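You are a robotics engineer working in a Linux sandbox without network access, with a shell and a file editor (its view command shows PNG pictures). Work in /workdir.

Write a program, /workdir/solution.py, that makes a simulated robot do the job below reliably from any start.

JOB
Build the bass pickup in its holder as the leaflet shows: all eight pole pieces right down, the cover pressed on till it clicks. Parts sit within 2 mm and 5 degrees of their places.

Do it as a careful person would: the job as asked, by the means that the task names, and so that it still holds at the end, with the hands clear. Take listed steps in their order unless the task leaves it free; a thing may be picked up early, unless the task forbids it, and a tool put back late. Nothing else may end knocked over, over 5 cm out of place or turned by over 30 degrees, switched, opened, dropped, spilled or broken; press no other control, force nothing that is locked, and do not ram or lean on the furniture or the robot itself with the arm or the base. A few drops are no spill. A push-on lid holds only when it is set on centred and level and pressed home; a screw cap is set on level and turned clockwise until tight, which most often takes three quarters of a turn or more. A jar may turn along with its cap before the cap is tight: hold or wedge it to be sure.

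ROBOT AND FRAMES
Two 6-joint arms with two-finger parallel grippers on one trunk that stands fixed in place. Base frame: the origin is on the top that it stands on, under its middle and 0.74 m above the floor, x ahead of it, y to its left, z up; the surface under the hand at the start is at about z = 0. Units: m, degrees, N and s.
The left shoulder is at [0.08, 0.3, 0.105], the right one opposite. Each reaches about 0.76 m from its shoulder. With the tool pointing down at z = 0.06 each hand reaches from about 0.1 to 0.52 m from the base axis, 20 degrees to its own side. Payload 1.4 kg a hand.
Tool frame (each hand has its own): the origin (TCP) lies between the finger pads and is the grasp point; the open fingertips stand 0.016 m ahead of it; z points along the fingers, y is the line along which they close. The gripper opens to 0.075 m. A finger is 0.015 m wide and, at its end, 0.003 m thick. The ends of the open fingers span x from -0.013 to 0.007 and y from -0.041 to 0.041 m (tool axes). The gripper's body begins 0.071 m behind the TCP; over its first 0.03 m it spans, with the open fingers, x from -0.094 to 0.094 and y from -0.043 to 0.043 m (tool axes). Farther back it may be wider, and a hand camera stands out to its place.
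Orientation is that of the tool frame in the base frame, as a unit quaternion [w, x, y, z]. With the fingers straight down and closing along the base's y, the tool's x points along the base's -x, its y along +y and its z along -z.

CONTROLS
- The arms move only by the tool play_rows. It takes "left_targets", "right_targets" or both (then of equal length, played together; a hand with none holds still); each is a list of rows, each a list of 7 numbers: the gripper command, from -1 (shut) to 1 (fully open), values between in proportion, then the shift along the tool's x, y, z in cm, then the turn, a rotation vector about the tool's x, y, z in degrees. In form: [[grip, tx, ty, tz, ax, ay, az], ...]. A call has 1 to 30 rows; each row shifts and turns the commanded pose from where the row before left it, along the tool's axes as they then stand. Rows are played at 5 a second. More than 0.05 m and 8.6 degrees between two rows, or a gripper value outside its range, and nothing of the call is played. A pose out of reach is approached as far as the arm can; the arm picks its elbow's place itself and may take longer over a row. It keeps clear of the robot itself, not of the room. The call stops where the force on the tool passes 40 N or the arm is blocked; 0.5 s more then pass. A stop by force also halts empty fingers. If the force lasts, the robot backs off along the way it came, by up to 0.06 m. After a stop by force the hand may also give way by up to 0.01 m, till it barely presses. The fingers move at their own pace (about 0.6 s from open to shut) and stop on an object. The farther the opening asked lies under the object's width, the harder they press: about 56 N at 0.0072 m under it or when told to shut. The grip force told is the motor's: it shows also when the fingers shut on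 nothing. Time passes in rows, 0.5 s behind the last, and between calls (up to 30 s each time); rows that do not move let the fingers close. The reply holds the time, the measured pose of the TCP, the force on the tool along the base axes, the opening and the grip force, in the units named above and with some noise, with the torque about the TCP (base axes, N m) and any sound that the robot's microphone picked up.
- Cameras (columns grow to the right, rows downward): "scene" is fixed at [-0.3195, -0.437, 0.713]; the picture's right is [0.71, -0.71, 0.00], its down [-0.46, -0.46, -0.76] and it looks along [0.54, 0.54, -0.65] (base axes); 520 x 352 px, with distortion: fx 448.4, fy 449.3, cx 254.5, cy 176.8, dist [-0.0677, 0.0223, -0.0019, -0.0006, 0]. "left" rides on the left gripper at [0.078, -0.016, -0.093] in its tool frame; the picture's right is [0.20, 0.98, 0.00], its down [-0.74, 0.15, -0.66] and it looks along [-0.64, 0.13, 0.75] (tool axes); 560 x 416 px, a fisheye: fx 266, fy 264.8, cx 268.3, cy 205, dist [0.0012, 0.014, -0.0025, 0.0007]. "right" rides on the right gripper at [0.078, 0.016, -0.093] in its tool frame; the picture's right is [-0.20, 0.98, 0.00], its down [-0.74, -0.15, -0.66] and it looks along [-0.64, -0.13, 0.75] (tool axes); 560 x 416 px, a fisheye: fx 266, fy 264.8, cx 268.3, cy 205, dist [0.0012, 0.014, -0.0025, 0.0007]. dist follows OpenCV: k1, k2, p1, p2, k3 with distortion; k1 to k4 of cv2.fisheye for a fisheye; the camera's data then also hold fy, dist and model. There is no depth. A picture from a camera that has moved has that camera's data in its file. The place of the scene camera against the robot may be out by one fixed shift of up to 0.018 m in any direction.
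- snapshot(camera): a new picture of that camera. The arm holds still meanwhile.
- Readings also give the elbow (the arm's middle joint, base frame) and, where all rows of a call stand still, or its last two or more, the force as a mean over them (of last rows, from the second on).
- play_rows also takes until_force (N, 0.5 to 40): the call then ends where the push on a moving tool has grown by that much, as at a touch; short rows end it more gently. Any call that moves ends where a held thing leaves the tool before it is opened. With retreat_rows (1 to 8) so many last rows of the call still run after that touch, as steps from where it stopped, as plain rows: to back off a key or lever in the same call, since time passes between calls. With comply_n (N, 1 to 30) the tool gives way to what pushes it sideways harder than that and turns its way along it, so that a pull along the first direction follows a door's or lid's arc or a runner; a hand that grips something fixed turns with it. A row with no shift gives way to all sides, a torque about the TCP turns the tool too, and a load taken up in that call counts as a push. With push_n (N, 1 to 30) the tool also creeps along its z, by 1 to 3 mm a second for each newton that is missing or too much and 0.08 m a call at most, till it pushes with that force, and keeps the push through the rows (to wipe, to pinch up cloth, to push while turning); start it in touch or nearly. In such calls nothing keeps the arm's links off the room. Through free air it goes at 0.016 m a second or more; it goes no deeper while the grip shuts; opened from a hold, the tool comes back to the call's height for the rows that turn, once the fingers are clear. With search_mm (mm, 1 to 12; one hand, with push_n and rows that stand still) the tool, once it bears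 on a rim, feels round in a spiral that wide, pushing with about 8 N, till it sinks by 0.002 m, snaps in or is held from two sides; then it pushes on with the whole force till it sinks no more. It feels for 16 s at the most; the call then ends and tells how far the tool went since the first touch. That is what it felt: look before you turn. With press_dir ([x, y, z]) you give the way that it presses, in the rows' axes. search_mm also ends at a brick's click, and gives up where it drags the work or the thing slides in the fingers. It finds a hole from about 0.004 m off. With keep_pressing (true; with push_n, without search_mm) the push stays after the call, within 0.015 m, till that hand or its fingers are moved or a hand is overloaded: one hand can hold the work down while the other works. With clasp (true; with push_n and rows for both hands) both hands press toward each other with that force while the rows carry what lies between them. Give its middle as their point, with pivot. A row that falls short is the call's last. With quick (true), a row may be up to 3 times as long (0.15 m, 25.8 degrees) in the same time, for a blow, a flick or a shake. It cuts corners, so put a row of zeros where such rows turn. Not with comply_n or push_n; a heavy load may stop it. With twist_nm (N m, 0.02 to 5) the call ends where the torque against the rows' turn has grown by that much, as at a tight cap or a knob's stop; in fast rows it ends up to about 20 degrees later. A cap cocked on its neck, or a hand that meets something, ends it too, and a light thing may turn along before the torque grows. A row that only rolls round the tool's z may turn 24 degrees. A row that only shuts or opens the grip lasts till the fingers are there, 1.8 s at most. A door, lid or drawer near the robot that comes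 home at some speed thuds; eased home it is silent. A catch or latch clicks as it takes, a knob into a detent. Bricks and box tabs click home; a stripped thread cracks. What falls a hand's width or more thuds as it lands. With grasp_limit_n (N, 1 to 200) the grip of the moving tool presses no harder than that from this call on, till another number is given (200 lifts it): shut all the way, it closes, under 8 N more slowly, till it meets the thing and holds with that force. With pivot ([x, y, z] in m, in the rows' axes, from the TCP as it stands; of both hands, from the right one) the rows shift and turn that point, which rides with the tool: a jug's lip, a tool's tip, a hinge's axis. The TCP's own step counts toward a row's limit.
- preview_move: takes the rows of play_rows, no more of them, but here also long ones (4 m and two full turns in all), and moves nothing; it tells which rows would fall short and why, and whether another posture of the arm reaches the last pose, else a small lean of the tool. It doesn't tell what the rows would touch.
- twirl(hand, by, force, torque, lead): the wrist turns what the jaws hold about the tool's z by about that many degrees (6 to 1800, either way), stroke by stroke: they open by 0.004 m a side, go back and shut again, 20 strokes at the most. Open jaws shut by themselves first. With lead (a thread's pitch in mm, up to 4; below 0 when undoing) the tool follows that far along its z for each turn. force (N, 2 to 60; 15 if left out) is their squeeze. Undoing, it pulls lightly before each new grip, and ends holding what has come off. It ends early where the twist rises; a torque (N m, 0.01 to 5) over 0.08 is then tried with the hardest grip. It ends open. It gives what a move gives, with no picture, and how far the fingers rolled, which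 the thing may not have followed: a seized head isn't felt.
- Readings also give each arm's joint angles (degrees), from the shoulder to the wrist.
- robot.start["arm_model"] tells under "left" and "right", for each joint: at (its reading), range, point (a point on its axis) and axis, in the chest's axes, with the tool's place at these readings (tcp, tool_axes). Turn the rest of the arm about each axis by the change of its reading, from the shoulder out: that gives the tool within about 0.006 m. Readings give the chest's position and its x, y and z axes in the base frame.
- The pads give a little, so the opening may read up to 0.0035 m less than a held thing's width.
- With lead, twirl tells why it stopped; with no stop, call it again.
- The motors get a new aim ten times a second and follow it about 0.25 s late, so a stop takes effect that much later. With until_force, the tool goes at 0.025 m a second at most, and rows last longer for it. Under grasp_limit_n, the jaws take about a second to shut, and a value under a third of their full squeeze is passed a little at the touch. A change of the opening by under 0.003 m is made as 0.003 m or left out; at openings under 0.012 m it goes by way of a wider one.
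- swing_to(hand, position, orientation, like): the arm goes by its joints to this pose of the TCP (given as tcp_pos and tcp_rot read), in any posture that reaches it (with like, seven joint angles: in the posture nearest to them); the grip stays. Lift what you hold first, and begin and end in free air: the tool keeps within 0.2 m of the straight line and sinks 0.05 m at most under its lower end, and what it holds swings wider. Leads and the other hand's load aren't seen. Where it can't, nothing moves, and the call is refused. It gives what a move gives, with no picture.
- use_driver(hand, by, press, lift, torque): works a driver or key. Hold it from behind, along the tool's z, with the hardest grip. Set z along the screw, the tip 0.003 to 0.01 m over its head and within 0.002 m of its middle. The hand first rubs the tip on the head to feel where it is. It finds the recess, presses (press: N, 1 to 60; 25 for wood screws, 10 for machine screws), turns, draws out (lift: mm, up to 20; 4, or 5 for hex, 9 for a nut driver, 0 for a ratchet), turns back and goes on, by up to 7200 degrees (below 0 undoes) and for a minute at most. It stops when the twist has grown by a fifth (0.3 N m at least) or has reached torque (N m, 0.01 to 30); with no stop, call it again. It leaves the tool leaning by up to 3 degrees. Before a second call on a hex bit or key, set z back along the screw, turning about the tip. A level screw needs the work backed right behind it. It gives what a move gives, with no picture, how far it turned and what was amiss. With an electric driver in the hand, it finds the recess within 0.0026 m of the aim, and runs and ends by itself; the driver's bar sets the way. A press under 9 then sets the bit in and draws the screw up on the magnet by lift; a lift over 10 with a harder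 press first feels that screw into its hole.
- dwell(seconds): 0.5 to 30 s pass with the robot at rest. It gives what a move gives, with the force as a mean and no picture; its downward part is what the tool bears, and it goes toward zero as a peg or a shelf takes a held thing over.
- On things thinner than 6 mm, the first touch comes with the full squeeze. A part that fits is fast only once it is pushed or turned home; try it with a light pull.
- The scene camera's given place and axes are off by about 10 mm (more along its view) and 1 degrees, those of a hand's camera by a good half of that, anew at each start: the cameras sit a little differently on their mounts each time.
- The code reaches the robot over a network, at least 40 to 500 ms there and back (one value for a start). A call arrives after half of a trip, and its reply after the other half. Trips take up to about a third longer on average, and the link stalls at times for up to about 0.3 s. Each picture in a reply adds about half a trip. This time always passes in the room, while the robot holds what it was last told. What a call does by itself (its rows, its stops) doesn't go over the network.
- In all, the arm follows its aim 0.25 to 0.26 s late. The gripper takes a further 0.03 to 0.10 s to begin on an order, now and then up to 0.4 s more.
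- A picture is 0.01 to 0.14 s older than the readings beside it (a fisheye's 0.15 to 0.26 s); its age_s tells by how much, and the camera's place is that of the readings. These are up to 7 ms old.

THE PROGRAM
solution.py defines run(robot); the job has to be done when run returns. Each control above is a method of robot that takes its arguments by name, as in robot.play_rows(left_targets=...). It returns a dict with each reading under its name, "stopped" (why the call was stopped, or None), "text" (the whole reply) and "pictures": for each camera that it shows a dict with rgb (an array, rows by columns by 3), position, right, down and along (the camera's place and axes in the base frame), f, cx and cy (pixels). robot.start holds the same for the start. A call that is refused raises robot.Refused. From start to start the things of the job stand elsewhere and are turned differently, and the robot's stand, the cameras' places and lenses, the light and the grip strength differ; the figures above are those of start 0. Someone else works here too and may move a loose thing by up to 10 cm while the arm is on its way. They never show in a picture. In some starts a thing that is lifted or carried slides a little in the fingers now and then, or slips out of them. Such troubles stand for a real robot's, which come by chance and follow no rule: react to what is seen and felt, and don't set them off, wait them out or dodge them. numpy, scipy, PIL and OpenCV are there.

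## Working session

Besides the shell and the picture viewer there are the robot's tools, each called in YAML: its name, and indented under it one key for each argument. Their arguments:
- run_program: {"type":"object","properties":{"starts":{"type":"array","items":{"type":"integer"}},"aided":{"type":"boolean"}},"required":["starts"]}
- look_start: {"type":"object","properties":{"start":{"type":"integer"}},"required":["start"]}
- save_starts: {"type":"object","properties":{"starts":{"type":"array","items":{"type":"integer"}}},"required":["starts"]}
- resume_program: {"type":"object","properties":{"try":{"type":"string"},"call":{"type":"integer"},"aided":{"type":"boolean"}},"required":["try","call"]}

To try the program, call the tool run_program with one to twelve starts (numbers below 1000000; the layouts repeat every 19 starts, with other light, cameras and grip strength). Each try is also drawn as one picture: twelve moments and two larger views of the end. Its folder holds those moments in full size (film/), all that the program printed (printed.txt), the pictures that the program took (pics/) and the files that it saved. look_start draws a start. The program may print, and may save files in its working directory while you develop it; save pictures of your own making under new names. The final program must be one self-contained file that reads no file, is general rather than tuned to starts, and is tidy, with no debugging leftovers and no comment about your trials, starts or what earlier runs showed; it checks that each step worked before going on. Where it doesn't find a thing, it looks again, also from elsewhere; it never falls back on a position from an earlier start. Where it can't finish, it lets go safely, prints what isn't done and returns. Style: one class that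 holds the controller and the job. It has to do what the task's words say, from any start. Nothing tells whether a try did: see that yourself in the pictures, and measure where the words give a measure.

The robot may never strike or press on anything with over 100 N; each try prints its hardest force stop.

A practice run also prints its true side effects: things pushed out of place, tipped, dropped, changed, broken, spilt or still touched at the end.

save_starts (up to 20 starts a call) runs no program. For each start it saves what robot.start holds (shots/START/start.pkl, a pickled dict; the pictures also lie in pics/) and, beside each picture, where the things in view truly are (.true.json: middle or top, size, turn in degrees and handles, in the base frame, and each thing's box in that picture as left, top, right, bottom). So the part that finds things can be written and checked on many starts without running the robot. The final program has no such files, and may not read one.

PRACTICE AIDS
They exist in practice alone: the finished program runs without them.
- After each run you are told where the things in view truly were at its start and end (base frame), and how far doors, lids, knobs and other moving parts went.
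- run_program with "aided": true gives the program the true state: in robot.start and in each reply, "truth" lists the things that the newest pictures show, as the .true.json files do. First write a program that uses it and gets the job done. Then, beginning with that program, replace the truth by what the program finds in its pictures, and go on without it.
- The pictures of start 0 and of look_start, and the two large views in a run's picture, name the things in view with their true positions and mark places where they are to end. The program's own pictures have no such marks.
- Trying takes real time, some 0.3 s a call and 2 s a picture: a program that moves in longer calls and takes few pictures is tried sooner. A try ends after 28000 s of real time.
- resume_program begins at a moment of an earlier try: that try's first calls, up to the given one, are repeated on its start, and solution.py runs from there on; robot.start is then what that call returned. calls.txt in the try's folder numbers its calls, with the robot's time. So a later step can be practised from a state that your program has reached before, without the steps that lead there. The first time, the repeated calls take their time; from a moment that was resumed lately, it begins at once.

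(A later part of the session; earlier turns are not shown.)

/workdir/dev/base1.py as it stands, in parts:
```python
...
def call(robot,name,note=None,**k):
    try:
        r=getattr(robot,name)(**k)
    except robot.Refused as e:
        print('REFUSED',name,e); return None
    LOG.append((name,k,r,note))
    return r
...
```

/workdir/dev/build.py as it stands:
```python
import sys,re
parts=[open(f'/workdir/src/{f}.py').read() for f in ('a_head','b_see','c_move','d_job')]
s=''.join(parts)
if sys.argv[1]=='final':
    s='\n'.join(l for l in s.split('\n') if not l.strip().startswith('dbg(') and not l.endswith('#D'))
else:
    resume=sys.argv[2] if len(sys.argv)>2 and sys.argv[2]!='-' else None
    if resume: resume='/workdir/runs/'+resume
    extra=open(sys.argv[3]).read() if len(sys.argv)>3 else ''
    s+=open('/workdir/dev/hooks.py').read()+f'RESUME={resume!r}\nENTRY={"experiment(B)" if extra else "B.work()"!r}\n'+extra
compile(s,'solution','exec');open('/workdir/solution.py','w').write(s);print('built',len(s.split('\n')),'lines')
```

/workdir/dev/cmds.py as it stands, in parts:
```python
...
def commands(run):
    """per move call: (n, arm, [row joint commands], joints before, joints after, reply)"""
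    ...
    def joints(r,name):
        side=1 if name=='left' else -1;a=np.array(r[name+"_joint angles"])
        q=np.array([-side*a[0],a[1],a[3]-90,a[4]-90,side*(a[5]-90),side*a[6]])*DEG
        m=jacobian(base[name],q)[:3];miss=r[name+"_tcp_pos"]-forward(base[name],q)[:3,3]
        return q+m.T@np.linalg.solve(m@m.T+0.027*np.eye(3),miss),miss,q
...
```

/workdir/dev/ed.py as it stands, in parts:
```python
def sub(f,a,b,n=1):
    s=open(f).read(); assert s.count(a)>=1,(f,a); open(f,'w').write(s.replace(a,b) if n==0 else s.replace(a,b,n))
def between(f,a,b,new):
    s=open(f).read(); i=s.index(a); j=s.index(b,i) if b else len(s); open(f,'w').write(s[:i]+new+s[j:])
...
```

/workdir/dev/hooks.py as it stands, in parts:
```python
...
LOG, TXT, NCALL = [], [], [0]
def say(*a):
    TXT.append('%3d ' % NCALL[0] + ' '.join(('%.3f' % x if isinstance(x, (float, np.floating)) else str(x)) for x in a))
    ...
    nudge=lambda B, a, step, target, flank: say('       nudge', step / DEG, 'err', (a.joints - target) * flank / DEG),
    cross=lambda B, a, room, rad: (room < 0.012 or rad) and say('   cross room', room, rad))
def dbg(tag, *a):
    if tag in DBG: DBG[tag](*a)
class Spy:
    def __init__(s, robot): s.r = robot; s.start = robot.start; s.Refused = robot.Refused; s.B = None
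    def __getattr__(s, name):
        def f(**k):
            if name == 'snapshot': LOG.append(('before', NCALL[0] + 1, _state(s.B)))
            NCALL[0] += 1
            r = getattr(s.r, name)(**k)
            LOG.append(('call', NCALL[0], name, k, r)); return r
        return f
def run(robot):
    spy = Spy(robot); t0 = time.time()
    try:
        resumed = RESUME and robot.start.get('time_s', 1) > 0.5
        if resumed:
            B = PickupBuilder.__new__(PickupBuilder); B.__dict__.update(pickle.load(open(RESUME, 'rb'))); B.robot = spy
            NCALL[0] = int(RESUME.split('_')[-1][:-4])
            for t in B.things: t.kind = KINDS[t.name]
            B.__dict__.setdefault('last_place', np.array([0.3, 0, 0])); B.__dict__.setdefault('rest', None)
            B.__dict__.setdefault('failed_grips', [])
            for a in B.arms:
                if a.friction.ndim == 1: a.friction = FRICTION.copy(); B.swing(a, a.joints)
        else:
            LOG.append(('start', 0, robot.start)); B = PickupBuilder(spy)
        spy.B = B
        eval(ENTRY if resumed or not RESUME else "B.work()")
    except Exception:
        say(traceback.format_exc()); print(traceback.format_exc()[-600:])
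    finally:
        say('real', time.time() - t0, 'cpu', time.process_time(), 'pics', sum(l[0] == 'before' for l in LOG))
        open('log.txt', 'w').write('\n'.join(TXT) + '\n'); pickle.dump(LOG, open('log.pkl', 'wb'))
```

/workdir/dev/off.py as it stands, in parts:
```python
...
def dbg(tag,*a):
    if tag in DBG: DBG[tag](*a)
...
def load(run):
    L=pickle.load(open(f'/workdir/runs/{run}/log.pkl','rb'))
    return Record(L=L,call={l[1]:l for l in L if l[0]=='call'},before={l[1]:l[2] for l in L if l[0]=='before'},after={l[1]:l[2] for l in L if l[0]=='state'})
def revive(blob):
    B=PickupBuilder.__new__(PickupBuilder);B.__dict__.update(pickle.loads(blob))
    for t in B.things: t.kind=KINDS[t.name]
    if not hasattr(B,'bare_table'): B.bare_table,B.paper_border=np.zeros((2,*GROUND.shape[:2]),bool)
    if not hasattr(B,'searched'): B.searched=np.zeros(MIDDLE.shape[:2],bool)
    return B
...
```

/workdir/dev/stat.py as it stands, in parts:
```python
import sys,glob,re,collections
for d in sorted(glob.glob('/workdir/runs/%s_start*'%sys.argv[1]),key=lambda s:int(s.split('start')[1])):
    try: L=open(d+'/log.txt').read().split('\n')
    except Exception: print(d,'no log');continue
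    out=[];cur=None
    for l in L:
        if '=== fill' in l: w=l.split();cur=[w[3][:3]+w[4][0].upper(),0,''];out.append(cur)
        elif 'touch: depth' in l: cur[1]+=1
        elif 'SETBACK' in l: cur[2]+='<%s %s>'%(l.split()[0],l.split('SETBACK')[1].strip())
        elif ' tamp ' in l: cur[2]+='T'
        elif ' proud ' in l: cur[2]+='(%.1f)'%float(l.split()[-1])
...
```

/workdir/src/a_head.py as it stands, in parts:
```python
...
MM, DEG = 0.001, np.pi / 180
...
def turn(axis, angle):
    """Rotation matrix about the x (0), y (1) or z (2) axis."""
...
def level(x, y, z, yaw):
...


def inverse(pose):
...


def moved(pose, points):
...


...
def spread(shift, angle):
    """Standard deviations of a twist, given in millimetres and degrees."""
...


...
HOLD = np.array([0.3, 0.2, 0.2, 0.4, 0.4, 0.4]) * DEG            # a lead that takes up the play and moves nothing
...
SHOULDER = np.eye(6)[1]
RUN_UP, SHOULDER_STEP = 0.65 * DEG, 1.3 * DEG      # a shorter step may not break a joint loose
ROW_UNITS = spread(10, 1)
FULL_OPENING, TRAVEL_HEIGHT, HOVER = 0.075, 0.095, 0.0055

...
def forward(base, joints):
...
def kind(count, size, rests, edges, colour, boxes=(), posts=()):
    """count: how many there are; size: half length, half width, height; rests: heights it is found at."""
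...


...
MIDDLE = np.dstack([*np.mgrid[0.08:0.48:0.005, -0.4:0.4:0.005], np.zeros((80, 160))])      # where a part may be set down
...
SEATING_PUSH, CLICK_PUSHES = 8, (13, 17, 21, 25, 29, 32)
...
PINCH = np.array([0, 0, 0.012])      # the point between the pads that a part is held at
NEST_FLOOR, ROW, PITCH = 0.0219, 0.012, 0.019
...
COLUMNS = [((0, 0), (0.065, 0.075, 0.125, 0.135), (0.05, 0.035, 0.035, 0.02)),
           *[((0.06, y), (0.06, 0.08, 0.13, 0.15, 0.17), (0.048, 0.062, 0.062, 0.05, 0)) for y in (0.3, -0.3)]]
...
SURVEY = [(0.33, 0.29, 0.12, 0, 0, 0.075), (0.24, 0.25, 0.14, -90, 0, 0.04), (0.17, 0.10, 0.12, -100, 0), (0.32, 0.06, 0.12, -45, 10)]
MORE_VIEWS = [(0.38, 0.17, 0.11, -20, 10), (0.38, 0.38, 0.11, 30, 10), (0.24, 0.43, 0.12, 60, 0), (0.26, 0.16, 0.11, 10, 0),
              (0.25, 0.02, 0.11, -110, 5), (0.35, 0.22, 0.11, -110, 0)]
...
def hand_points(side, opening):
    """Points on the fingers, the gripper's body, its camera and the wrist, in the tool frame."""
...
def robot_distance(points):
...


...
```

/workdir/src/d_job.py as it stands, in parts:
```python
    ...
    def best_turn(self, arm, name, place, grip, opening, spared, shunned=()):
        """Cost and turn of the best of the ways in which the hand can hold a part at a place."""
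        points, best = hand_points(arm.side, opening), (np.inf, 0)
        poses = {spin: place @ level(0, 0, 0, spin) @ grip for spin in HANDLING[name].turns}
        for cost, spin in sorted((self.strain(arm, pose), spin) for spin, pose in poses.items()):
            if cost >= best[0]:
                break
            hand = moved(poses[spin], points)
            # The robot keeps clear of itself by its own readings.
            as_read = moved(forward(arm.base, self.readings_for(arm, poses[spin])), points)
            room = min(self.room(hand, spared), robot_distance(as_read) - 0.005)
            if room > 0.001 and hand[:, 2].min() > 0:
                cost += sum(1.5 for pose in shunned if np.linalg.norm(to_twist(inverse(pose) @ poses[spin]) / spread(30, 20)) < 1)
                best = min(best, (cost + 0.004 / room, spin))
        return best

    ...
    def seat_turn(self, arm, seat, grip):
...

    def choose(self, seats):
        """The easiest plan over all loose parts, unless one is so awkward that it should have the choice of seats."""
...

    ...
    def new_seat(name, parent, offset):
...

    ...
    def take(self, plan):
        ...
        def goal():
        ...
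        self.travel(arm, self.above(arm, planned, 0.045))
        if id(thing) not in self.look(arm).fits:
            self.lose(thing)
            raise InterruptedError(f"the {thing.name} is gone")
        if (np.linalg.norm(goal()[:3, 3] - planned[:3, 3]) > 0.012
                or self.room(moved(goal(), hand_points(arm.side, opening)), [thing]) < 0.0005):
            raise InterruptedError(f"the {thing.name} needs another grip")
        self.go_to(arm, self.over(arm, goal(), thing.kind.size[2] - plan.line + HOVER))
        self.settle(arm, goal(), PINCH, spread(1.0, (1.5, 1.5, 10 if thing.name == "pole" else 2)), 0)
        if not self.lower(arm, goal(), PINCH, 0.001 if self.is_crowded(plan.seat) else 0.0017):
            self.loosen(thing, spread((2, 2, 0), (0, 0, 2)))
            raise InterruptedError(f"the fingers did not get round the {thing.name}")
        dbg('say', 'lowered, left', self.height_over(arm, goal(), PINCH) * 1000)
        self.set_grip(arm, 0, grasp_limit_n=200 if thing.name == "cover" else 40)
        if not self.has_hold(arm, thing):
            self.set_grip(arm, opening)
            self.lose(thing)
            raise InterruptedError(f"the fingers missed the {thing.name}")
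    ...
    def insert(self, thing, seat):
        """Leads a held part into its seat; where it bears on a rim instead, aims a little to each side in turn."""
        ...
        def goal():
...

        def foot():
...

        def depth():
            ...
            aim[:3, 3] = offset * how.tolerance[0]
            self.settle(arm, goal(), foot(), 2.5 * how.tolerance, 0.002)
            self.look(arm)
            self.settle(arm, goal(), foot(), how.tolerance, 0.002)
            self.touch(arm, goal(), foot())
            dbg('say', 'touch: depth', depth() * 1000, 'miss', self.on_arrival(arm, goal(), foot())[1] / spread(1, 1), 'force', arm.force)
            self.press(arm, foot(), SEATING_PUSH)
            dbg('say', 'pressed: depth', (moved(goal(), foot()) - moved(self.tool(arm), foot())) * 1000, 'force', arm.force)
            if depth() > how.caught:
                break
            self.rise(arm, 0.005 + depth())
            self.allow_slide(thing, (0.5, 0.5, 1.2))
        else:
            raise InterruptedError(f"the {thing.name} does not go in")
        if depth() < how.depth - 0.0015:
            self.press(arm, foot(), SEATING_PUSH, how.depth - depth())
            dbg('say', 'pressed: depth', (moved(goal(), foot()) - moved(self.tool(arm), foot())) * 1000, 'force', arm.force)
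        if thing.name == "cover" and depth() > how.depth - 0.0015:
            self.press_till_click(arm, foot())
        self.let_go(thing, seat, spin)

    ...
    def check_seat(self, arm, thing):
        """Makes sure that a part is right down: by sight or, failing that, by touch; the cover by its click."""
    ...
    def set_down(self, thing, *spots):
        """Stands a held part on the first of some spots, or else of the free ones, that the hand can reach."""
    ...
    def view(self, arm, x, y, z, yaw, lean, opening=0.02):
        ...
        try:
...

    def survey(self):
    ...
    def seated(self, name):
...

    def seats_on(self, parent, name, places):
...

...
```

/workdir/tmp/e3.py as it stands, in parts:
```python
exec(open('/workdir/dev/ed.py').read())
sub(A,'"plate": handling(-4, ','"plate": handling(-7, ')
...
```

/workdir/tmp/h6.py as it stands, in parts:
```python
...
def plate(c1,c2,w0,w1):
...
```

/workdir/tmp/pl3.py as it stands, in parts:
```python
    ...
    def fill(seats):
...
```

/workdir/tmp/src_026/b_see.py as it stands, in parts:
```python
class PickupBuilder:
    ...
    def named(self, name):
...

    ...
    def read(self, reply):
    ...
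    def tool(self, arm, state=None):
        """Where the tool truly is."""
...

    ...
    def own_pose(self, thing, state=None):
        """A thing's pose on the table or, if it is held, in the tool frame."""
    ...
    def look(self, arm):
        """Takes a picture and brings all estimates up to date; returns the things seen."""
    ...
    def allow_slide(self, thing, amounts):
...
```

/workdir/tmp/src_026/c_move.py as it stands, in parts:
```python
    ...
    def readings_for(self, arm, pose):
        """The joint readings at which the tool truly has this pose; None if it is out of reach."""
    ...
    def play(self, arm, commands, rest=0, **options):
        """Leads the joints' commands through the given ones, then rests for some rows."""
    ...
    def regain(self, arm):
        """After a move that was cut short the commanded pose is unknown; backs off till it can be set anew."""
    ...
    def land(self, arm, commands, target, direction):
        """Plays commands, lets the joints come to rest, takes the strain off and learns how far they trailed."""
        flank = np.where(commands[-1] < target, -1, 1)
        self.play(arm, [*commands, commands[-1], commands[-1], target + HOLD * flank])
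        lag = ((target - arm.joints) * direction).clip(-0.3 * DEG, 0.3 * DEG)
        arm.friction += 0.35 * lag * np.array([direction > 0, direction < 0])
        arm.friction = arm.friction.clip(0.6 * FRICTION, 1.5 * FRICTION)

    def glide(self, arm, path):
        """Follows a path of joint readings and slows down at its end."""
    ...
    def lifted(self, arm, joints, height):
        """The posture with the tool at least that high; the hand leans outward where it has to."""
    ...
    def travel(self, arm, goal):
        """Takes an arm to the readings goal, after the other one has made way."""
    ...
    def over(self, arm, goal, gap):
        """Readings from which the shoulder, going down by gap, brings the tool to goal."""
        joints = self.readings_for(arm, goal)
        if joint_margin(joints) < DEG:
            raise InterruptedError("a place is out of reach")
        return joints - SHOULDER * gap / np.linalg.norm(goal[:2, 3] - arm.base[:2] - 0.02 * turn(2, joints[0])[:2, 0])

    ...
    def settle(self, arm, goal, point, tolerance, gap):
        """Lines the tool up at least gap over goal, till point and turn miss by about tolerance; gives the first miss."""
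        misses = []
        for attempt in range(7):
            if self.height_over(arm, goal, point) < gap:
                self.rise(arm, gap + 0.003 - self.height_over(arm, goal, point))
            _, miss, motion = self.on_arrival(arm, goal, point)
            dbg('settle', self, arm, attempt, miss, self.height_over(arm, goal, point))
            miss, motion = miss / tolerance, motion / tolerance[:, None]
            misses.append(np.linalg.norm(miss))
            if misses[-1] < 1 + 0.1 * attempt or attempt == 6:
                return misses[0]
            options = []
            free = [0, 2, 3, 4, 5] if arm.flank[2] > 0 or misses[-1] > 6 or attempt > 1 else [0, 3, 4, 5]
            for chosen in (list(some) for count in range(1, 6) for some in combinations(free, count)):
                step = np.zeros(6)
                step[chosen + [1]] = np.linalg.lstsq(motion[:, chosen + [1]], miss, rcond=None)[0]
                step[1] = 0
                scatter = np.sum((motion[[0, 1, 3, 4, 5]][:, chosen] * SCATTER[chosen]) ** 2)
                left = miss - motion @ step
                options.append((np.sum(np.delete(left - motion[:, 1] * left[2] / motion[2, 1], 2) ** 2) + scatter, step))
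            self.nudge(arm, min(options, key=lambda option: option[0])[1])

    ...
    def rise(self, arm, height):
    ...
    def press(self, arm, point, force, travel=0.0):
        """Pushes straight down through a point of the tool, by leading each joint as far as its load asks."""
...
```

```bash
cd /workdir; awk '$1>=116 && $1<=140' runs/027_start67/log.txt | grep -v nudge | cut -c1-220; python3 dev/show.py 027_start67 119,121,132,135 1.0 -; cat dev/show.py; cat dev/off.py
```

```text
116 in hand [ 0.36 -0.23  0.83 -0.16  0.22 -0.  ] opening 0.008
119    look right +pla:0.73/4 +coi:1.00/5 +coi:1.00/8 *pol:0.75/1 +pol:0.77/1 [T-E [ 1.44 -0.59  0.38] tilt 0/0.1] 
120      settle 0 [-0.43  0.68 -0.01  0.09 -0.05  0.02] h 5.5
121 slide allowed pole 758.779 [-0.76  0.07 -7.47 -0.08 -0.93  0.  ]
121    look right +pla:0.79/4 +coi:0.99/4 +coi:0.99/6 SLID! 0.57>0.75 [-0.76 -7.47 -0.93] *pol:0.75/759 +pol:0.91/1 [T-E [1.05 0.27 8.6 ] tilt 1/1.4] 
122      settle 0 [-1.63 -0.62 -0.01 -1.08  1.24 -0.15] h 3.6
123      settle 1 [-0.72  0.19 -0.01 -1.18  0.93 -3.3 ] h 3.5
124      settle 2 [-0.73  0.55 -0.   -1.13  0.94 -3.8 ] h 3.4
125      settle 3 [-0.43  0.42 -0.   -1.29  0.78 -3.74] h 3.4
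126      settle 4 [-0.31  0.06 -0.   -1.34  0.75 -3.03] h 3.4
127 touch: depth 3.707 miss [-0.21 -0.12  0.01 -1.34  0.85 -2.98] force [-1.7 -0.8  1. ]
128 pressed: depth [ 1.39  2.13 10.04] force [1.2 1.2 9.2]
132    look right +pla:0.86/3 +coi:0.97/3 +coi:0.98/2 +pol:0.37/4 +pol:0.82/0 [T-E [ 3.11  2.67 11.66] tilt 20/0.3] 
132 seated False [-0.06 -0.16  0.04]
135    look right +pla:0.94/2 +coi:0.98/3 +coi:0.98/4 +pol:0.47/0 +pol:0.77/1 [T-E [ 3.1   2.66 11.68] tilt 20/0.3] 
136      settle 0 [-0.97 -0.52 -0.01 -0.29  0.24  0.13] h 13.0
138 tamp right [0.79 1.04 7.82] force [ 1.2  0.8 11.1]
140 proud 8.820
140 SETBACK the pole is not right down in its seat
140 CHECKPOINT
140 === fill pole right lean 10.000 cost 1.683 [ 0.35 -0.22 -0.  ] [0.3  0.   0.03]
ok
# show.py run calls [scale] [box] [raw]
exec(open('/workdir/dev/off.py').read())
R=load(sys.argv[1]);ns=[int(a) for a in sys.argv[2].split(',')];sc=float(sys.argv[3]) if len(sys.argv)>3 else 1
box=[int(a) for a in sys.argv[4].split(',')] if len(sys.argv)>4 and sys.argv[4]!='-' else (0,0,560,416);ims=[]
for n in ns:
    B,s=redo(R,n)
    if 'raw' in sys.argv: B.things=[]
    im=zoom(overlay(B,s,sc,gamma=0.8),sc,box).copy();cv2.putText(im,str(n),(5,18),0,0.6,(255,255,0),2);ims.append(im)
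grid(ims,max(1,min(len(ims),1700//ims[0].shape[1])),'/workdir/tmp/a.png');print('ok')
import pickle,sys,time,json,glob
DBG={}
def dbg(tag,*a):
    if tag in DBG: DBG[tag](*a)
exec(compile(''.join(open(f'/workdir/src/{f}.py').read() for f in ('a_head','b_see','c_move','d_job')),'src','exec'))
np.set_printoptions(precision=2,suppress=True,linewidth=190)
def runname(st): return f'007_start{st}' if st<10 else f'008_start{st}'
def grid(ims,nc,out):
    H=max(i.shape[0] for i in ims); W=max(i.shape[1] for i in ims)
    ims=[np.pad(i,((0,H-i.shape[0]),(0,W-i.shape[1]),(0,0))) for i in ims]
    while len(ims)%nc: ims.append(ims[0]*0)
    cv2.imwrite(out,np.vstack([np.hstack(ims[i:i+nc]) for i in range(0,len(ims),nc)])[:,:,::-1])
def overlay(B,shot,sc=1,label=None,gamma=1):
    im=cv2.resize(np.ascontiguousarray((255*(shot.rgb/255)**gamma).astype(np.uint8)[::-1,::-1]),None,fx=sc,fy=sc,interpolation=cv2.INTER_CUBIC)
    for t in B.things:
        if t.arm not in (None,shot.arm): continue
        T=inverse(B.camera(shot.arm))@B.pose(t)
        if T[2,3]<0.02: continue
        e=B.visible_edges(shot,t.name,T,t)[0];col=(0,255,0) if id(t) in shot.fits else (255,0,0)
        for u in project(shot.lens,moved(T,e[:,POINT])):
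            c=(int((559.5-u[0])*sc),int((415.5-u[1])*sc))
            if sc>1.5: cv2.circle(im,c,1,col,-1)
            elif 0<=c[0]<im.shape[1] and 0<=c[1]<im.shape[0]: im[c[1],c[0]]=col
    if label is not None: cv2.putText(im,str(label),(5,18),0,0.6,(255,255,0),2)
    return im
def replay(st,each=None):
    L=pickle.load(open(f'/workdir/runs/{runname(st)}/log.pkl','rb'));start=pickle.load(open(f'/workdir/shots/{st}/start.pkl','rb'))
    B=PickupBuilder(Record(start=start));truth={};k_=0
    for n,k,r,note in L:
        for t in (r.get('truth') or []): truth[(t['name'],tuple(t['centre']))]=t
        if n=='snapshot':
            arm=B.arms[k['camera']=='right'];arm.command=note[2]
            shot=B.study(arm,r['pictures'][arm.name])
            if each: each(B,shot,k_)
            k_+=1
        else: B.read(r)
    return B,list(truth.values())
def fitcrop(s,f,half=70,sc=3,label=None,pose=None):
    pose=f.pose if pose is None else pose
    found,nn,stg,_=find_edges(s,pose,f.edges,1.5);px=project(s.lens,moved(pose,f.edges[:,POINT]));ok=(abs(((found-px)*nn).sum(1))<0.7)*ramp(stg,.75,2.25)>.5
    c=px.mean(0).astype(int);im=np.pad(s.rgb.astype(np.uint8),((300,300),(300,300),(0,0)))[c[1]+300-half:c[1]+300+half,c[0]+300-half:c[0]+300+half]
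    im=cv2.resize(im,None,fx=sc,fy=sc,interpolation=cv2.INTER_CUBIC)
    for u,o in zip(px,ok): cv2.circle(im,tuple(int(a) for a in (u-c+half+.5)*sc),1,(0,255,0) if o else (255,0,0),-1)
    im=im[::-1,::-1].copy()
    if label: cv2.putText(im,label,(3,14),0,0.5,(255,255,255),1)
    return im
def load(run):
    L=pickle.load(open(f'/workdir/runs/{run}/log.pkl','rb'))
    return Record(L=L,call={l[1]:l for l in L if l[0]=='call'},before={l[1]:l[2] for l in L if l[0]=='before'},after={l[1]:l[2] for l in L if l[0]=='state'})
def revive(blob):
    B=PickupBuilder.__new__(PickupBuilder);B.__dict__.update(pickle.loads(blob))
    for t in B.things: t.kind=KINDS[t.name]
    if not hasattr(B,'bare_table'): B.bare_table,B.paper_border=np.zeros((2,*GROUND.shape[:2]),bool)
    if not hasattr(B,'searched'): B.searched=np.zeros(MIDDLE.shape[:2],bool)
    return B
def redo(R,n):
    B=revive(R.before[n]);_,_,_,k,r=R.call[n];arm=B.arms[k['camera']=='right']
    return B,B.study(arm,r['pictures'][arm.name])
def zoom(im,sc,box): return im[int(box[1]*sc):int(box[3]*sc),int(box[0]*sc):int(box[2]*sc)]
```

View /workdir/tmp/a.png

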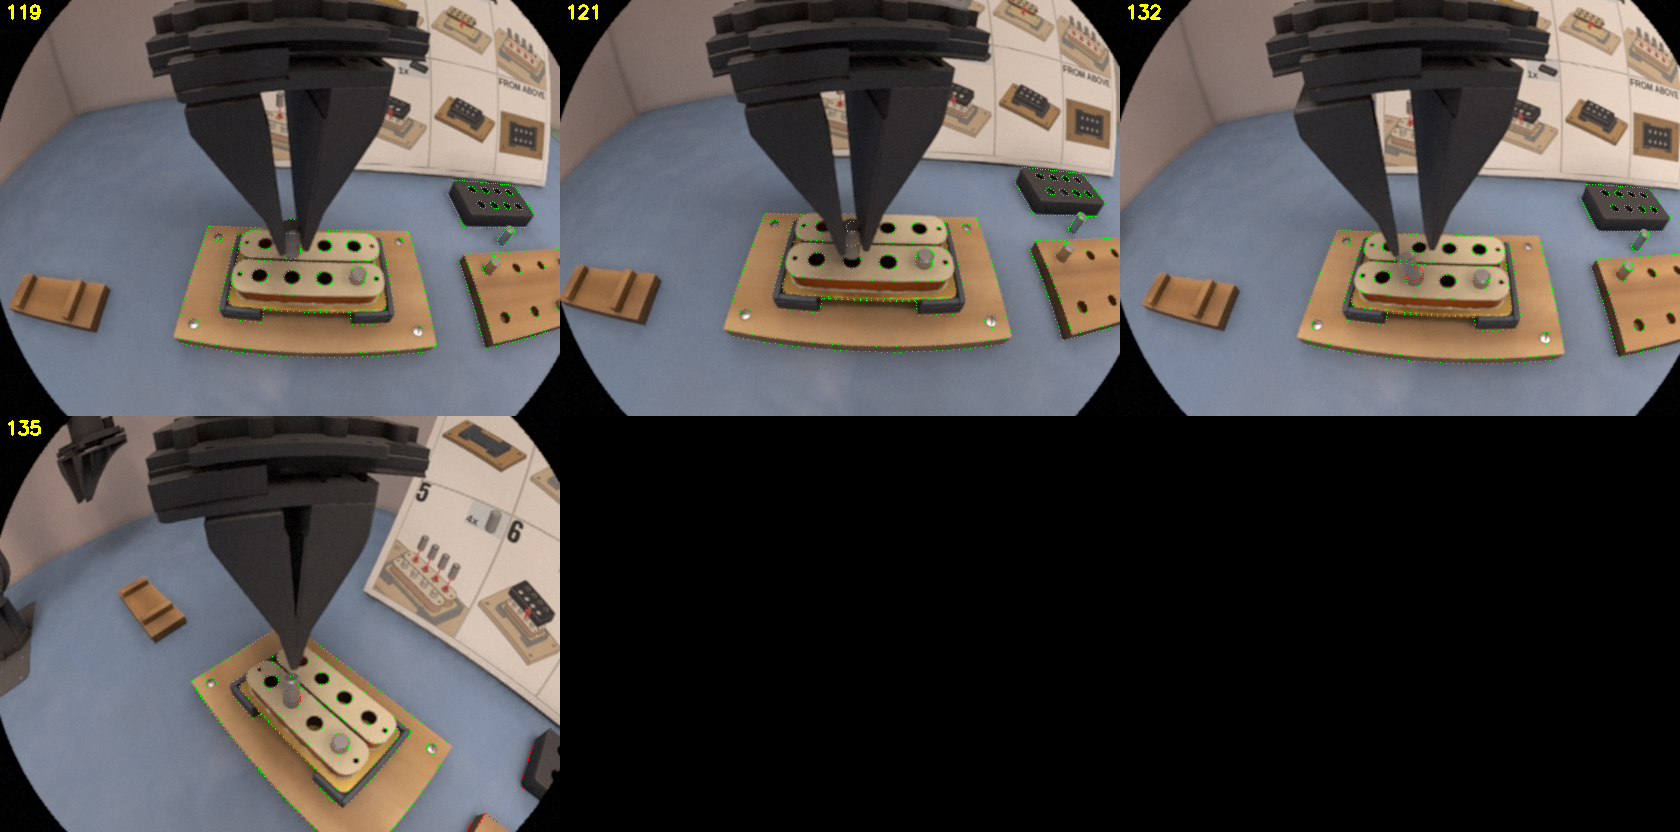

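```bash
cd /workdir; cat > tmp/q2.py <<'EOF'
exec(open('/workdir/dev/off.py').read())
rows=[]
for run in sorted(glob.glob('runs/027_start*')+glob.glob('runs/024_start*')):
    R=load(run[5:])
    for n,b in R.before.items():
        d=pickle.loads(b);arm=d['arms'][R.call[n][3]['camera']=='right']
        if arm.command is None: continue
        e=(arm.command-arm.joints)/DEG;rows.append((abs(e).max(),run[5:],n,e,arm.joints/DEG))
rows.sort(key=lambda r:-r[0]);v=np.array([r[0] for r in rows if r[1]!='027_start75'])
print(len(v),np.percentile(v,[50,90,99,99.9,100]))
for r in rows[:22]: print(r[1:])
R=load('027_start75');B=revive(R.before[99]);arm=B.arms[1]
for n in (98,100,101,106,107):
    B.read(R.call[n][4]);P=moved(forward(arm.base,arm.joints),hand_points(-1,0.024));print(n,robot_distance(P)*1000,[(np.linalg.norm(P[:, :2] - place, axis=1) - np.interp(P[:, 2], heights, radii)).min().round(4) for place,heights,radii in COLUMNS],arm.joints/DEG)
EOF
python3 tmp/q2.py; python3 dev/stat.py 024 | cut -c1-120
```

```text
1363 [0.52 0.75 1.09 1.79 1.99]
('027_start75', 111, array([ 2.76,  1.26,  1.4 , -0.75, -5.18, -2.92]), array([-41.72, -19.58,  40.4 , -27.02,   1.68, -31.8 ]))
('027_start75', 161, array([ 2.84,  1.89,  1.05, -0.93, -4.69, -2.31]), array([-30.05, -20.67,  41.02, -26.94,   7.65,  46.4 ]))
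('027_start75', 124, array([-1.03,  4.01,  1.39, -0.97,  1.06,  0.87]), array([ 50.91, -24.39,  41.84, -26.67,  -3.  , -34.  ]))
('027_start75', 163, array([-1.6 ,  3.75,  1.24, -0.9 ,  1.86,  1.41]), array([ 63.8 , -24.72,  42.17, -26.09,   2.5 ,  43.1 ]))
('027_start75', 149, array([ 0.89,  2.82,  1.1 , -1.03, -3.43, -0.68]), array([-11.94,  21.59,  -4.22, -25.82,   1.78, -16.4 ]))
('027_start75', 137, array([ 1.2 ,  2.85,  1.23, -1.07, -2.92, -0.82]), array([-10.82,  22.01,  -4.99, -25.39,   4.39,  12.4 ]))
('027_start75', 177, array([ 1.29,  2.65,  1.33, -1.03, -2.07, -0.82]), array([-14.82,  20.61,  -2.81, -24.72,  -1.81, -44.4 ]))
('027_start70', 233, array([ 0.29, -0.52,  1.99, -1.36,  0.38,  0.31]), array([ 52.5 ,  42.76, -38.37,  -9.91,   7.1 ,  36.8 ]))
('024_start60', 263, array([-0.15, -0.57,  1.96, -0.89, -0.23, -0.32]), array([-38.36,  53.43, -52.69,  -5.61, -12.99, -69.1 ]))
('027_start75', 99, array([ 0.2 ,  0.44,  1.52, -1.74,  0.45, -0.48]), array([ 31.1 , -17.6 ,  44.99, -14.42,   9.2 , -27.9 ]))
('024_start62', 55, array([ 0.14,  0.36, -1.48,  0.57,  0.73,  0.13]), array([ 59.83,  17.48,  -1.87, -18.65,   3.52,  50.49]))
('024_start62', 57, array([-0.49,  0.44, -1.44,  0.42, -0.01, -0.93]), array([ 42.98,  18.16,  -5.4 , -22.57,  -0.01,   2.7 ]))
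('027_start73', 187, array([ 0.25, -0.59,  1.31, -0.94, -0.28, -0.04]), array([ 49.8 ,  38.51, -30.47, -13.78,  -3.8 , -48.2 ]))
('024_start43', 228, array([-0.01, -0.45,  1.27, -1.09,  0.24,  0.44]), array([-59.89,  45.82, -39.91, -24.32,  -3.2 ,   0.2 ]))
('027_start65', 121, array([ 0.06, -0.14,  1.26, -1.23, -0.39, -0.53]), array([-61.09,  25.96,  -6.69, -27.57,  -0.7 ,   2.3 ]))
('027_start71', 203, array([ 0.01,  0.21,  1.25, -0.98, -0.27, -0.48]), array([-63.61,  41.09, -32.61, -17.4 ,   1.69,   3.9 ]))
('024_start60', 193, array([-0.02, -0.36,  1.21, -0.88, -0.36, -0.44]), array([-28.7 ,  41.52, -32.19, -16.6 ,  -5.6 , -44.6 ]))
('027_start74', 263, array([ 0.03, -0.73,  1.2 , -1.09, -0.26, -0.62]), array([-35.91,  44.59, -34.71, -24.9 , -11.2 , -27.3 ]))
('024_start60', 251, array([-0.06, -0.91,  1.15, -0.93, -0.14,  0.24]), array([-34.07,  47.97, -40.3 ,  -9.19,   1.21, 106.2 ]))
('024_start56', 95, array([ 0.21,  0.61,  0.66, -1.14,  0.55, -0.61]), array([ 31.2 , -18.  ,  45.29, -14.32,   9.21, -27.9 ]))
('027_start68', 227, array([ 0.31, -0.86,  1.14, -0.87, -0.19, -0.12]), array([-54.88,  44.24, -35.98, -17.  ,  -3.89,  -2.  ]))
('027_start73', 17, array([-0.57,  0.06, -0.03, -0.53,  1.11,  0.58]), array([-66.92,  -1.62,  17.3 , -15.58,  -0.71, -32.99]))
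98 20.40653804203284 [np.float64(0.1701), np.float64(0.4205), np.float64(0.0204)] [ 31.1  -17.6   44.99 -14.42   9.2  -27.9 ]
100 7.614378415706613 [np.float64(0.1702), np.float64(0.4122), np.float64(0.0076)] [ 30.98 -25.42  52.96 -25.8    8.98 -28.19]
101 8.148406781749703 [np.float64(0.1679), np.float64(0.4128), np.float64(0.0081)] [ 33.38 -25.4   52.89 -25.81   8.48 -25.3 ]
106 11.114278222842042 [np.float64(0.1677), np.float64(0.4117), np.float64(0.0111)] [ 33.78 -25.41  52.65 -26.42   8.48 -24.4 ]
107 10.344902318166621 [np.float64(0.1661), np.float64(0.4118), np.float64(0.0103)] [ 33.59 -10.41  52.71 -26.05   8.78 -24.19]
43 plaL coiL coiLx0<80 a coil had to be moved nearer first> coiL polL polL polL polL polL polL polL polL covR@25  858.62
53 plaL coiL coiR polRT(-0.7) polR polR polRT(-0.7) polR polR polR polRT(-1.0) covR@21  900.321 cpu 33.136 pics 59
54 plaLx0<21 the plate is gone> plaL coiL coiL polLT(0.2) polR polR polR polR polR polR polR covR@21  827.301 cpu 32.389
55 plaL coiL coiL polL polL polL polL polL polL polLx0<200 the fingers did not get round the pole> polR polRx0<229 the f
56 plaR coiR coiL polRT(-0.2) polR polR polR polR polR polR polRx2 covR@21  922.496 cpu 31.163 pics 58
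57 plaL coiL coiL polL polL polL polL polR polR polRx6<237 the pole does not go in> polL polR covR@21  984.752 cpu 35.66
58 plaL coiL coiL polL polLT(0.4) polR polRT(0.6) polL polR polR polR covR@25  958.831 cpu 33.462 pics 58
59 plaL coiL coiL polL polR polR polR polR polR polR polR covR@21  740.504 cpu 30.567 pics 56
60 plaL coiL coiL polL polL polL polL polLT(0.3) polL polL polL covLx0<260 the fingers did not get round the cover> covL
61 plaL coiL coiL polLT(-0.4) !!84LOST ['pole'] polLT(-0.2) polL polL polL polL polL polL !!235LOST ['pole'] covL@21  84
62 plaLx0{28  stopped in row 27 (left hand): the held thing lef}<29 a part slipped out of the fingers> !! 73 GIVE UP no 
63 plaL coiL coiL polR polR polR polRT(-0.2) polR polR polR polR covR@17  825.406 cpu 30.119 pics 57
```

```bash
cd /workdir; grep -n "self.settle" src/*.py | cut -c1-150; cat > tmp/e.py <<'EOF'
exec(open('/workdir/dev/ed.py').read())
sub(A,'''RUN_UP, SHOULDER_STEP = 0.65 * DEG, 1.3 * DEG      # a shorter step may not break a joint loose
''','''RUN_UP, SHOULDER_STEP = 0.65 * DEG, 1.3 * DEG      # a shorter step may not break a joint loose
SHOULDER_SWEEP = 5 * DEG                           # the longest way down that is left to the shoulder alone
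''')
sub(C,'''        self.play(arm, [*commands, commands[-1], commands[-1], target + HOLD * flank])
''','''        self.play(arm, [*commands, commands[-1], commands[-1], target + HOLD * flank])
        dbg('landed', self, arm, target)
        if abs(target - arm.joints).max() > 2.5 * DEG:
            self.regain(arm)
            raise InterruptedError("an arm was held off its course")
''')
sub(C,'''        return joints - SHOULDER * gap / np.linalg.norm(goal[:2, 3] - arm.base[:2] - 0.02 * turn(2, joints[0])[:2, 0])''',
'''        reach = np.linalg.norm(goal[:2, 3] - arm.base[:2] - 0.02 * turn(2, joints[0])[:2, 0])
        return joints - SHOULDER * min(gap / reach, SHOULDER_SWEEP)''')
sub(C,'''till point and turn miss by about tolerance; gives the first miss."""
        misses = []
''','''till point and turn miss by about tolerance; gives the miss in tolerances."""
''')
sub(C,'''            misses.append(np.linalg.norm(miss))
            if misses[-1] < 1 + 0.1 * attempt or attempt == 6:
                return misses[0]
''','''            size = np.linalg.norm(miss)
            if size < 1 + 0.1 * attempt or attempt == 6:
                return size
''')
sub(C,'misses[-1] > 6','size > 6')
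sub(D,'''            as_read = moved(forward(arm.base, self.readings_for(arm, poses[spin])), points)
''','''            joints = self.readings_for(arm, poses[spin])
            as_read = np.vstack([moved(forward(arm.base, joints - SHOULDER * sweep), points) for sweep in (0, SHOULDER_SWEEP)])
''')
sub(D,'''        self.settle(arm, goal(), PINCH, spread(1.0, (1.5, 1.5, 10 if thing.name == "pole" else 2)), 0)
''','''        if self.settle(arm, goal(), PINCH, spread(1.0, (1.5, 1.5, 10 if thing.name == "pole" else 2)), 0) > 4.5:
            raise InterruptedError(f"the fingers cannot be lined up with the {thing.name}")
''')
between(D,'''            if depth() > how.caught:
                break
''','''        if thing.name == "cover" and depth()''','''            # A part that seems to have slid down in the fingers is led in deeper by as much, in case it has not.
            slid = max(0, -moved(inverse(self.own_pose(thing)), PINCH)[2] * -1 - pinched_at)
            way_in = min(how.depth + slid, how.entry)
            if how.caught < depth() < way_in - 0.0015:
                self.press(arm, foot(), SEATING_PUSH, way_in - depth())
                dbg('say', 'pressed: depth', (moved(goal(), foot()) - moved(self.tool(arm), foot())) * 1000, 'slid', slid * 1000)
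            if depth() > min(how.caught + slid, how.entry - 0.0012):
                break
            self.rise(arm, 0.005 + depth())
            self.allow_slide(thing, (0.5, 0.5, 1.2))
        else:
            raise InterruptedError(f"the {thing.name} does not go in")
''')
EOF
python3 tmp/e.py; sed -n '/def insert/,/def clicked/p' src/d_job.py; cat dev/ed.py; cat tmp/pl3.py | head -30
```

```text
src/d_job.py:133:        self.settle(arm, goal(), PINCH, spread(1.0, (1.5, 1.5, 10 if thing.name == "pole" else 2)), 0)
src/d_job.py:178:            self.settle(arm, goal(), foot(), 2.5 * how.tolerance, 0.002)
src/d_job.py:180:            self.settle(arm, goal(), foot(), how.tolerance, 0.002)
src/d_job.py:229:        self.settle(arm, goal(), tip, spread(1.2, (3, 3, 20)), 0)
    def insert(self, thing, seat):
        """Leads a held part into its seat; where it bears on a rim instead, aims a little to each side in turn."""
        arm, how, aim = thing.arm, HANDLING[thing.name], np.eye(4)
        spin = self.seat_turn(arm, seat, inverse(self.own_pose(thing)))[1]

        def goal():
            return self.mouth(seat) @ level(0, 0, 0, spin) @ aim @ inverse(self.own_pose(thing))

        def foot():
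            return self.own_pose(thing)[:3, 3]

        def depth():
            return -self.height_over(arm, goal(), foot())
        self.travel(arm, self.above(arm, goal(), 0.025))
        self.allow_slide(thing, (0.5, 0.5, 0.5))
        self.look(arm)
        self.go_to(arm, self.over(arm, goal(), HOVER))
        for offset in AIM_OFFSETS:
            aim[:3, 3] = offset * how.tolerance[0]
            self.settle(arm, goal(), foot(), 2.5 * how.tolerance, 0.002)
            self.look(arm)
            self.settle(arm, goal(), foot(), how.tolerance, 0.002)
            self.touch(arm, goal(), foot())
            dbg('say', 'touch: depth', depth() * 1000, 'miss', self.on_arrival(arm, goal(), foot())[1] / spread(1, 1), 'force', arm.force)
            self.press(arm, foot(), SEATING_PUSH)
            dbg('say', 'pressed: depth', (moved(goal(), foot()) - moved(self.tool(arm), foot())) * 1000, 'force', arm.force)
            # A part that seems to have slid down in the fingers is led in deeper by as much, in case it has not.
            slid = max(0, -moved(inverse(self.own_pose(thing)), PINCH)[2] * -1 - pinched_at)
            way_in = min(how.depth + slid, how.entry)
            if how.caught < depth() < way_in - 0.0015:
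                self.press(arm, foot(), SEATING_PUSH, way_in - depth())
                dbg('say', 'pressed: depth', (moved(goal(), foot()) - moved(self.tool(arm), foot())) * 1000, 'slid', slid * 1000)
            if depth() > min(how.caught + slid, how.entry - 0.0012):
                break
            self.rise(arm, 0.005 + depth())
            self.allow_slide(thing, (0.5, 0.5, 1.2))
        else:
            raise InterruptedError(f"the {thing.name} does not go in")
        if thing.name == "cover" and depth() > how.depth - 0.0015:
            self.press_till_click(arm, foot())
        self.let_go(thing, seat, spin)

    def clicked(self):
def sub(f,a,b,n=1):
    s=open(f).read(); assert s.count(a)>=1,(f,a); open(f,'w').write(s.replace(a,b) if n==0 else s.replace(a,b,n))
def between(f,a,b,new):
    s=open(f).read(); i=s.index(a); j=s.index(b,i) if b else len(s); open(f,'w').write(s[:i]+new+s[j:])
A,Bf,C,D='/workdir/src/a_head.py','/workdir/src/b_see.py','/workdir/src/c_move.py','/workdir/src/d_job.py'
exec(open('dev/off.py').read())
D={**pickle.load(open("tmp/surveyed0.pkl","rb")),**pickle.load(open("tmp/surveyed1.pkl","rb"))}
for st in range(int(sys.argv[1]),19,2):
    B=PickupBuilder.__new__(PickupBuilder);B.__dict__.update(D[st]);B.rest=None;H=B.named('holder')[0];txt='';t0=time.time()
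    B.failed_grips=[]
    for t in B.things: t.kind=KINDS[t.name]
    def fill(seats):
        global txt
        while seats:
            p=B.choose(seats)
            if not p:
                L=[t for t in B.named(seats[0].name) if not t.seat];r=B.relay(seats)
                txt+=' X(%s %s relay %s)'%(seats[0].name,[B.pose(t)[:2,3] for t in L],r and (r.seat.offset[:2,3],r.arm.name,r.lean/DEG,r.grip[0,3],r.cost));return
            e1=B.readings_for(p.arm,B.pose(p.thing)@level(0,0,0,p.spin)@p.grip)[2]/DEG;e2=B.readings_for(p.arm,B.seat_pose(p.seat)@level(0,0,0,B.seat_turn(p.arm,p.seat,p.grip)[1])@p.grip)[2]/DEG;txt+=" %s%d/%.0f"%(p.arm.name[0],round(p.lean/DEG),p.cost)+("(%.0f,%.0f)"%(e1,e2) if min(e1,e2)<-28 else "");t=p.thing
            if t.name=='plate': B.rest=level(*B.pose(t)[:2,3],0,yaw_of(B.pose(t)))
            B.set_pose(t,B.seat_pose(p.seat),spread(1,1));t.seat=p.seat;seats=[s for s in seats if s is not p.seat]
            for a in B.arms: a.parked=a is not p.arm
        txt+=' |'
    B.fill=fill;B.park=lambda a:0;B.build();print(st,'%.3f'%B.pose(H)[1,3],txt,'%.0fs'%(time.time()-t0),flush=True)
```

```bash
cd /workdir; cat > tmp/e.py <<'EOF'
exec(open('/workdir/dev/ed.py').read())
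sub(D,'''            slid = max(0, -moved(inverse(self.own_pose(thing)), PINCH)[2] * -1 - pinched_at)
''','''            slid = max(0, foot()[2] - overhang)
''')
sub(D,'''        spin = self.seat_turn(arm, seat, inverse(self.own_pose(thing)))[1]

        def goal():''','''        spin, overhang = self.seat_turn(arm, seat, inverse(self.own_pose(thing)))[1], self.own_pose(thing)[2, 3]

        def goal():''')
s=open('dev/hooks.py').read()
s=s.replace("    cross=lambda","    landed=lambda B, a, t: abs(t - a.joints).max() > 1.5 * DEG and say('   LANDED OFF', (a.joints - t) / DEG),\n    cross=lambda")
s=s.replace("            B.__dict__.setdefault('failed_grips', [])\n","            B.__dict__.setdefault('failed_grips', []); B.__dict__.setdefault('searched', np.ones(MIDDLE.shape[:2], bool))\n")
open('dev/hooks.py','w').write(s)
EOF
python3 tmp/e.py; (python3 tmp/pl3.py 0 > tmp/p0.txt 2>&1 & python3 tmp/pl3.py 1 > tmp/p1.txt 2>&1; wait); cat tmp/p0.txt tmp/p1.txt | cut -c1-200
```

```text
0 0.074  l5/2 | l0/1 l5/2 | l5/1 l5/1 l10/2 l10/2 | r5/2 r10/3 r10/4 r15/4 | r5/2 | 10s
2 0.025  l5/2 | l10/1 l10/2 | l5/1 r5/1 r10/2 r10/2 | r5/2 r10/2 r5/4 r10/4 | r5/2 | 8s
4 0.125  l5/1 | l5/1 l10/2 | l5/1 l5/1 l10/2 r20/5 | l10/3 l15/4 l15/4 l20/5 | l15/4(-30,24) | 13s
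6 0.024  l5/1 | l5/1 l5/2 | r5/1 r5/1 r10/2 r10/2 | r10/2 r5/3 r5/3 r10/4 | r5/2 | 8s
8 0.076  l5/1 | l5/1 l5/2 | l5/1 l5/1 l10/2 r10/2 | r10/2 l10/4 r10/4 r15/4 | r10/3 | 10s
10 -0.026  l5/2 | r5/1 l15/3 | r5/1 r5/1 r10/2 r10/2 | r5/2 r5/3 r5/3 r5/4 | r5/2 | 8s
12 0.075  l5/1 | l5/1 l5/2 | l5/1 l5/1 r10/2 r15/4 | r10/3 l10/4 r10/4 r15/5 | r10/3 | 12s
14 0.125  l5/2 | l5/1 l5/2 | r30/9 l5/1 l5/2 l10/3 | l10/3 l10/3 l20/5 r15/4(58,-30) | r20/4 | 11s
16 0.024  l5/1 | l5/1 l5/2 | l5/1 r5/2 r10/2 r10/2 | r10/2 r5/3 r5/3 r5/5 | r5/2 | 9s
18 -0.075  r5/1 | r10/2 l20/5 | r-16/6 r5/1 r10/2 r5/2 | r5/2 r5/3 r5/3 r5/3 | r10/2 | 7s
1 0.075  l5/1 | l5/1 l5/2 | l-10/5 l5/1 r10/2 r15/3 | r10/2 l10/3 l10/4 r10/4 | r10/2 | 14s
3 0.225  l0/2 | l5/2 l5/2 | l5/1 l5/1 l5/1 l5/2 | l10/2 l5/3 l5/3 l10/5 | l0/5(-32,29) | 11s
Traceback (most recent call last):
  File "/workdir/tmp/pl3.py", line 19, in <module>
    B.fill=fill;B.park=lambda a:0;B.build();print(st,'%.3f'%B.pose(H)[1,3],txt,'%.0fs'%(time.time()-t0),flush=True)
                                  ~~~~~~~^^
  File "src", line 1679, in build
  File "/workdir/tmp/pl3.py", line 12, in fill
    L=[t for t in B.named(seats[0].name) if not t.seat];r=B.relay(seats)
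                                                          ~~~~~~~^^^^^^^
  File "src", line 1397, in relay
  File "src", line 1396, in <genexpr>
  File "src", line 1385, in <genexpr>
  File "src", line 1389, in is_free
AttributeError: 'PickupBuilder' object has no attribute 'searched'. Did you mean: 'search'?
```

```bash
cd /workdir; sed -i "s/    B.failed_grips=\[\]/    B.failed_grips=[];B.searched=np.ones(MIDDLE.shape[:2],bool)/; s/r.lean\/DEG/r.lean\/DEG/" tmp/pl3.py; python3 tmp/pl3.py 1 2>&1 | tail -7 | cut -c1-220
cat > tmp/e.py <<'EOF'
s=open('dev/hooks.py').read()
s=s.replace("""            NCALL[0] += 1
            r = getattr""","""            if name == 'play_rows' and s.B is not None and (r := inject(s, k)): return r
            NCALL[0] += 1
            r = getattr""")
s=s.replace("class Spy:","""INJECT = dict(chance={}, due=None, held=None, rng=None)
def inject(s, k):
    key = [x for x in k if x.endswith('_targets')][0]; arm = s.B.arms[key[0] == 'r']; I = INJECT
    if not I['chance'] or not arm.held or I.get('busy'): return None
    if I['rng'] is None: I['rng'] = np.random.default_rng(int(s.start['left_tcp_pos'][0] * 1e4) + NCALL[0] + I.get('seed', 0))
    if I['held'] is not arm.held:
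        I['held'] = arm.held; ch = I['chance'].get(arm.held.name, 0); ch = ch(s.B) if callable(ch) else ch
        I['due'] = I['rng'].integers(6, 52) if I['rng'].random() < ch else None
    if I['due'] is None: return None
    rows = k[key]
    if I['due'] >= len(rows): I['due'] -= len(rows); return None
    rows = [list(r) for r in rows[:I['due'] + 2]]; g = 2 * (2 * arm.held.kind.size[1] + 0.006) / FULL_OPENING - 1
    for r in rows[I['due']:]: r[0] = g
    I['due'] = None; I['busy'] = True; I['held'] = None
    s.play_rows(**{key: rows + [[g] + [0] * 6] * 2}); r = dict(s.play_rows(**{key: [[-1] + [0] * 6]})); I['busy'] = False
    r['stopped'] = 'injected slip'; say('INJECTED', arm.held.name); return r
class Spy:""")
open('dev/hooks.py','w').write(s)
EOF
python3 tmp/e.py
cat > tmp/x5.py <<'EOF'
def experiment(B):
    B.survey()
    holder=B.named('holder')[0]
    def drop(seats):
        name=seats[0].name;INJECT['chance']={name:1}
        seats=[seat for seat in seats if not any(thing.seat is seat for thing in B.things)]
        plan=B.choose(seats) if seats else None
        if not plan: INJECT['chance']={};return False
        try:
            B.take(plan);B.insert(plan.thing,plan.seat);B.check_seat(plan.arm,plan.thing)
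        except InterruptedError as e:
            say('DROP',name,e,B.last_place);arm=plan.arm
            if arm.held: INJECT['chance']={};B.set_down(arm.held)
            arm.grip=2*0.02/FULL_OPENING-1
            B.travel(arm,B.lifted(arm,arm.joints,0.105));B.look(arm)
            views=[v for v in SURVEY+MORE_VIEWS];views.sort(key=lambda v:np.linalg.norm(B.last_place[:2]-np.multiply(v[:2],(1,arm.side))))
            for v in views[:2]: B.view(arm,*v[:5])
            say('DROP END')
        INJECT['chance']={};B.failed_grips.clear();return True
    def stage(seats,n):
        for k in range(n):
            if not drop(seats): break
    k=int(B.robot.start['left_tcp_pos'][0]*1e4)%3
    try:
        seats=B.seats_on(holder,"plate",[(0,0,NEST_FLOOR)])
        stage(seats,4*(k==0))
        if not B.named('plate'): return
        B.fill(seats);plate=B.seated("plate")[0]
        seats=B.seats_on(plate,"coil",[(0,y,plate.kind.size[2]) for y in (-ROW,ROW)])
        stage(seats,7*(k<2))
        if len(B.named('coil'))<2:
            stage([B.new_seat('pole',None,level(0.3,0.0,0.04,0))],0);return
        if k<2: return
        B.fill(seats)
        seats=sum([B.seats_on(coil,"pole",[(x,0,0) for x in np.arange(-1.5,2)*PITCH]) for coil in B.seated('coil')],[])
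        stage(seats,8)
    except RuntimeError as e: say('GIVE UP',e)
EOF
sed -i 's/k=int(B.robot.start\[.left_tcp_pos.\]\[0\]\*1e4)%3/k=int(abs(B.robot.start["right_tcp_pos"][2])*1e4)%4/' tmp/x5.py; python3 dev/build.py dev - tmp/x5.py
```

```text
5 0.124  l5/1 | l5/2 X(coil [array([0.15, 0.27])] relay (array([0.2 , 0.12]), 'left', np.float64(-28.0), np.float64(0.03348365875343069), np.float64(9.261028120508648))) l5/1 l5/1 l15/3 l10/3 | r20/5(-11,-30) | 8s
7 0.024  l5/2 | l5/1 l5/2 | l5/1 r5/2 r10/2 r10/2 | r5/1 r10/2 r5/3 r10/4 | r5/2 | 8s
9 0.025  l5/1 | l5/1 l10/3 | r-16/8 r5/1 r10/2 r10/2 | r5/3 r10/3 r5/4 r10/4 | r10/3 | 8s
11 0.074  l5/1 | l5/1 l5/2 | l5/1 l5/1 l10/2 r10/2 | r10/2 r10/3 l10/4 r15/5 | r10/2 | 8s
13 0.025  l5/1 | l0/2 l10/2 | l5/1 r5/2 r10/2 r10/2 | r10/2 r10/3 r5/4 r10/4 | r5/3 | 9s
15 0.025  l5/2 | l5/2 r10/2 | r5/1 r5/2 r10/2 r10/3 | r5/3 r5/3 r5/4 X(pole [] relay None) r5/2 | 7s
17 0.123  l5/1 | l5/1 l10/2 | l5/1 l5/1 l5/2 l10/2 | l10/2 l10/3 l20/4 r15/4(5,-29) | l20/4 | 7s
built 1831 lines
```

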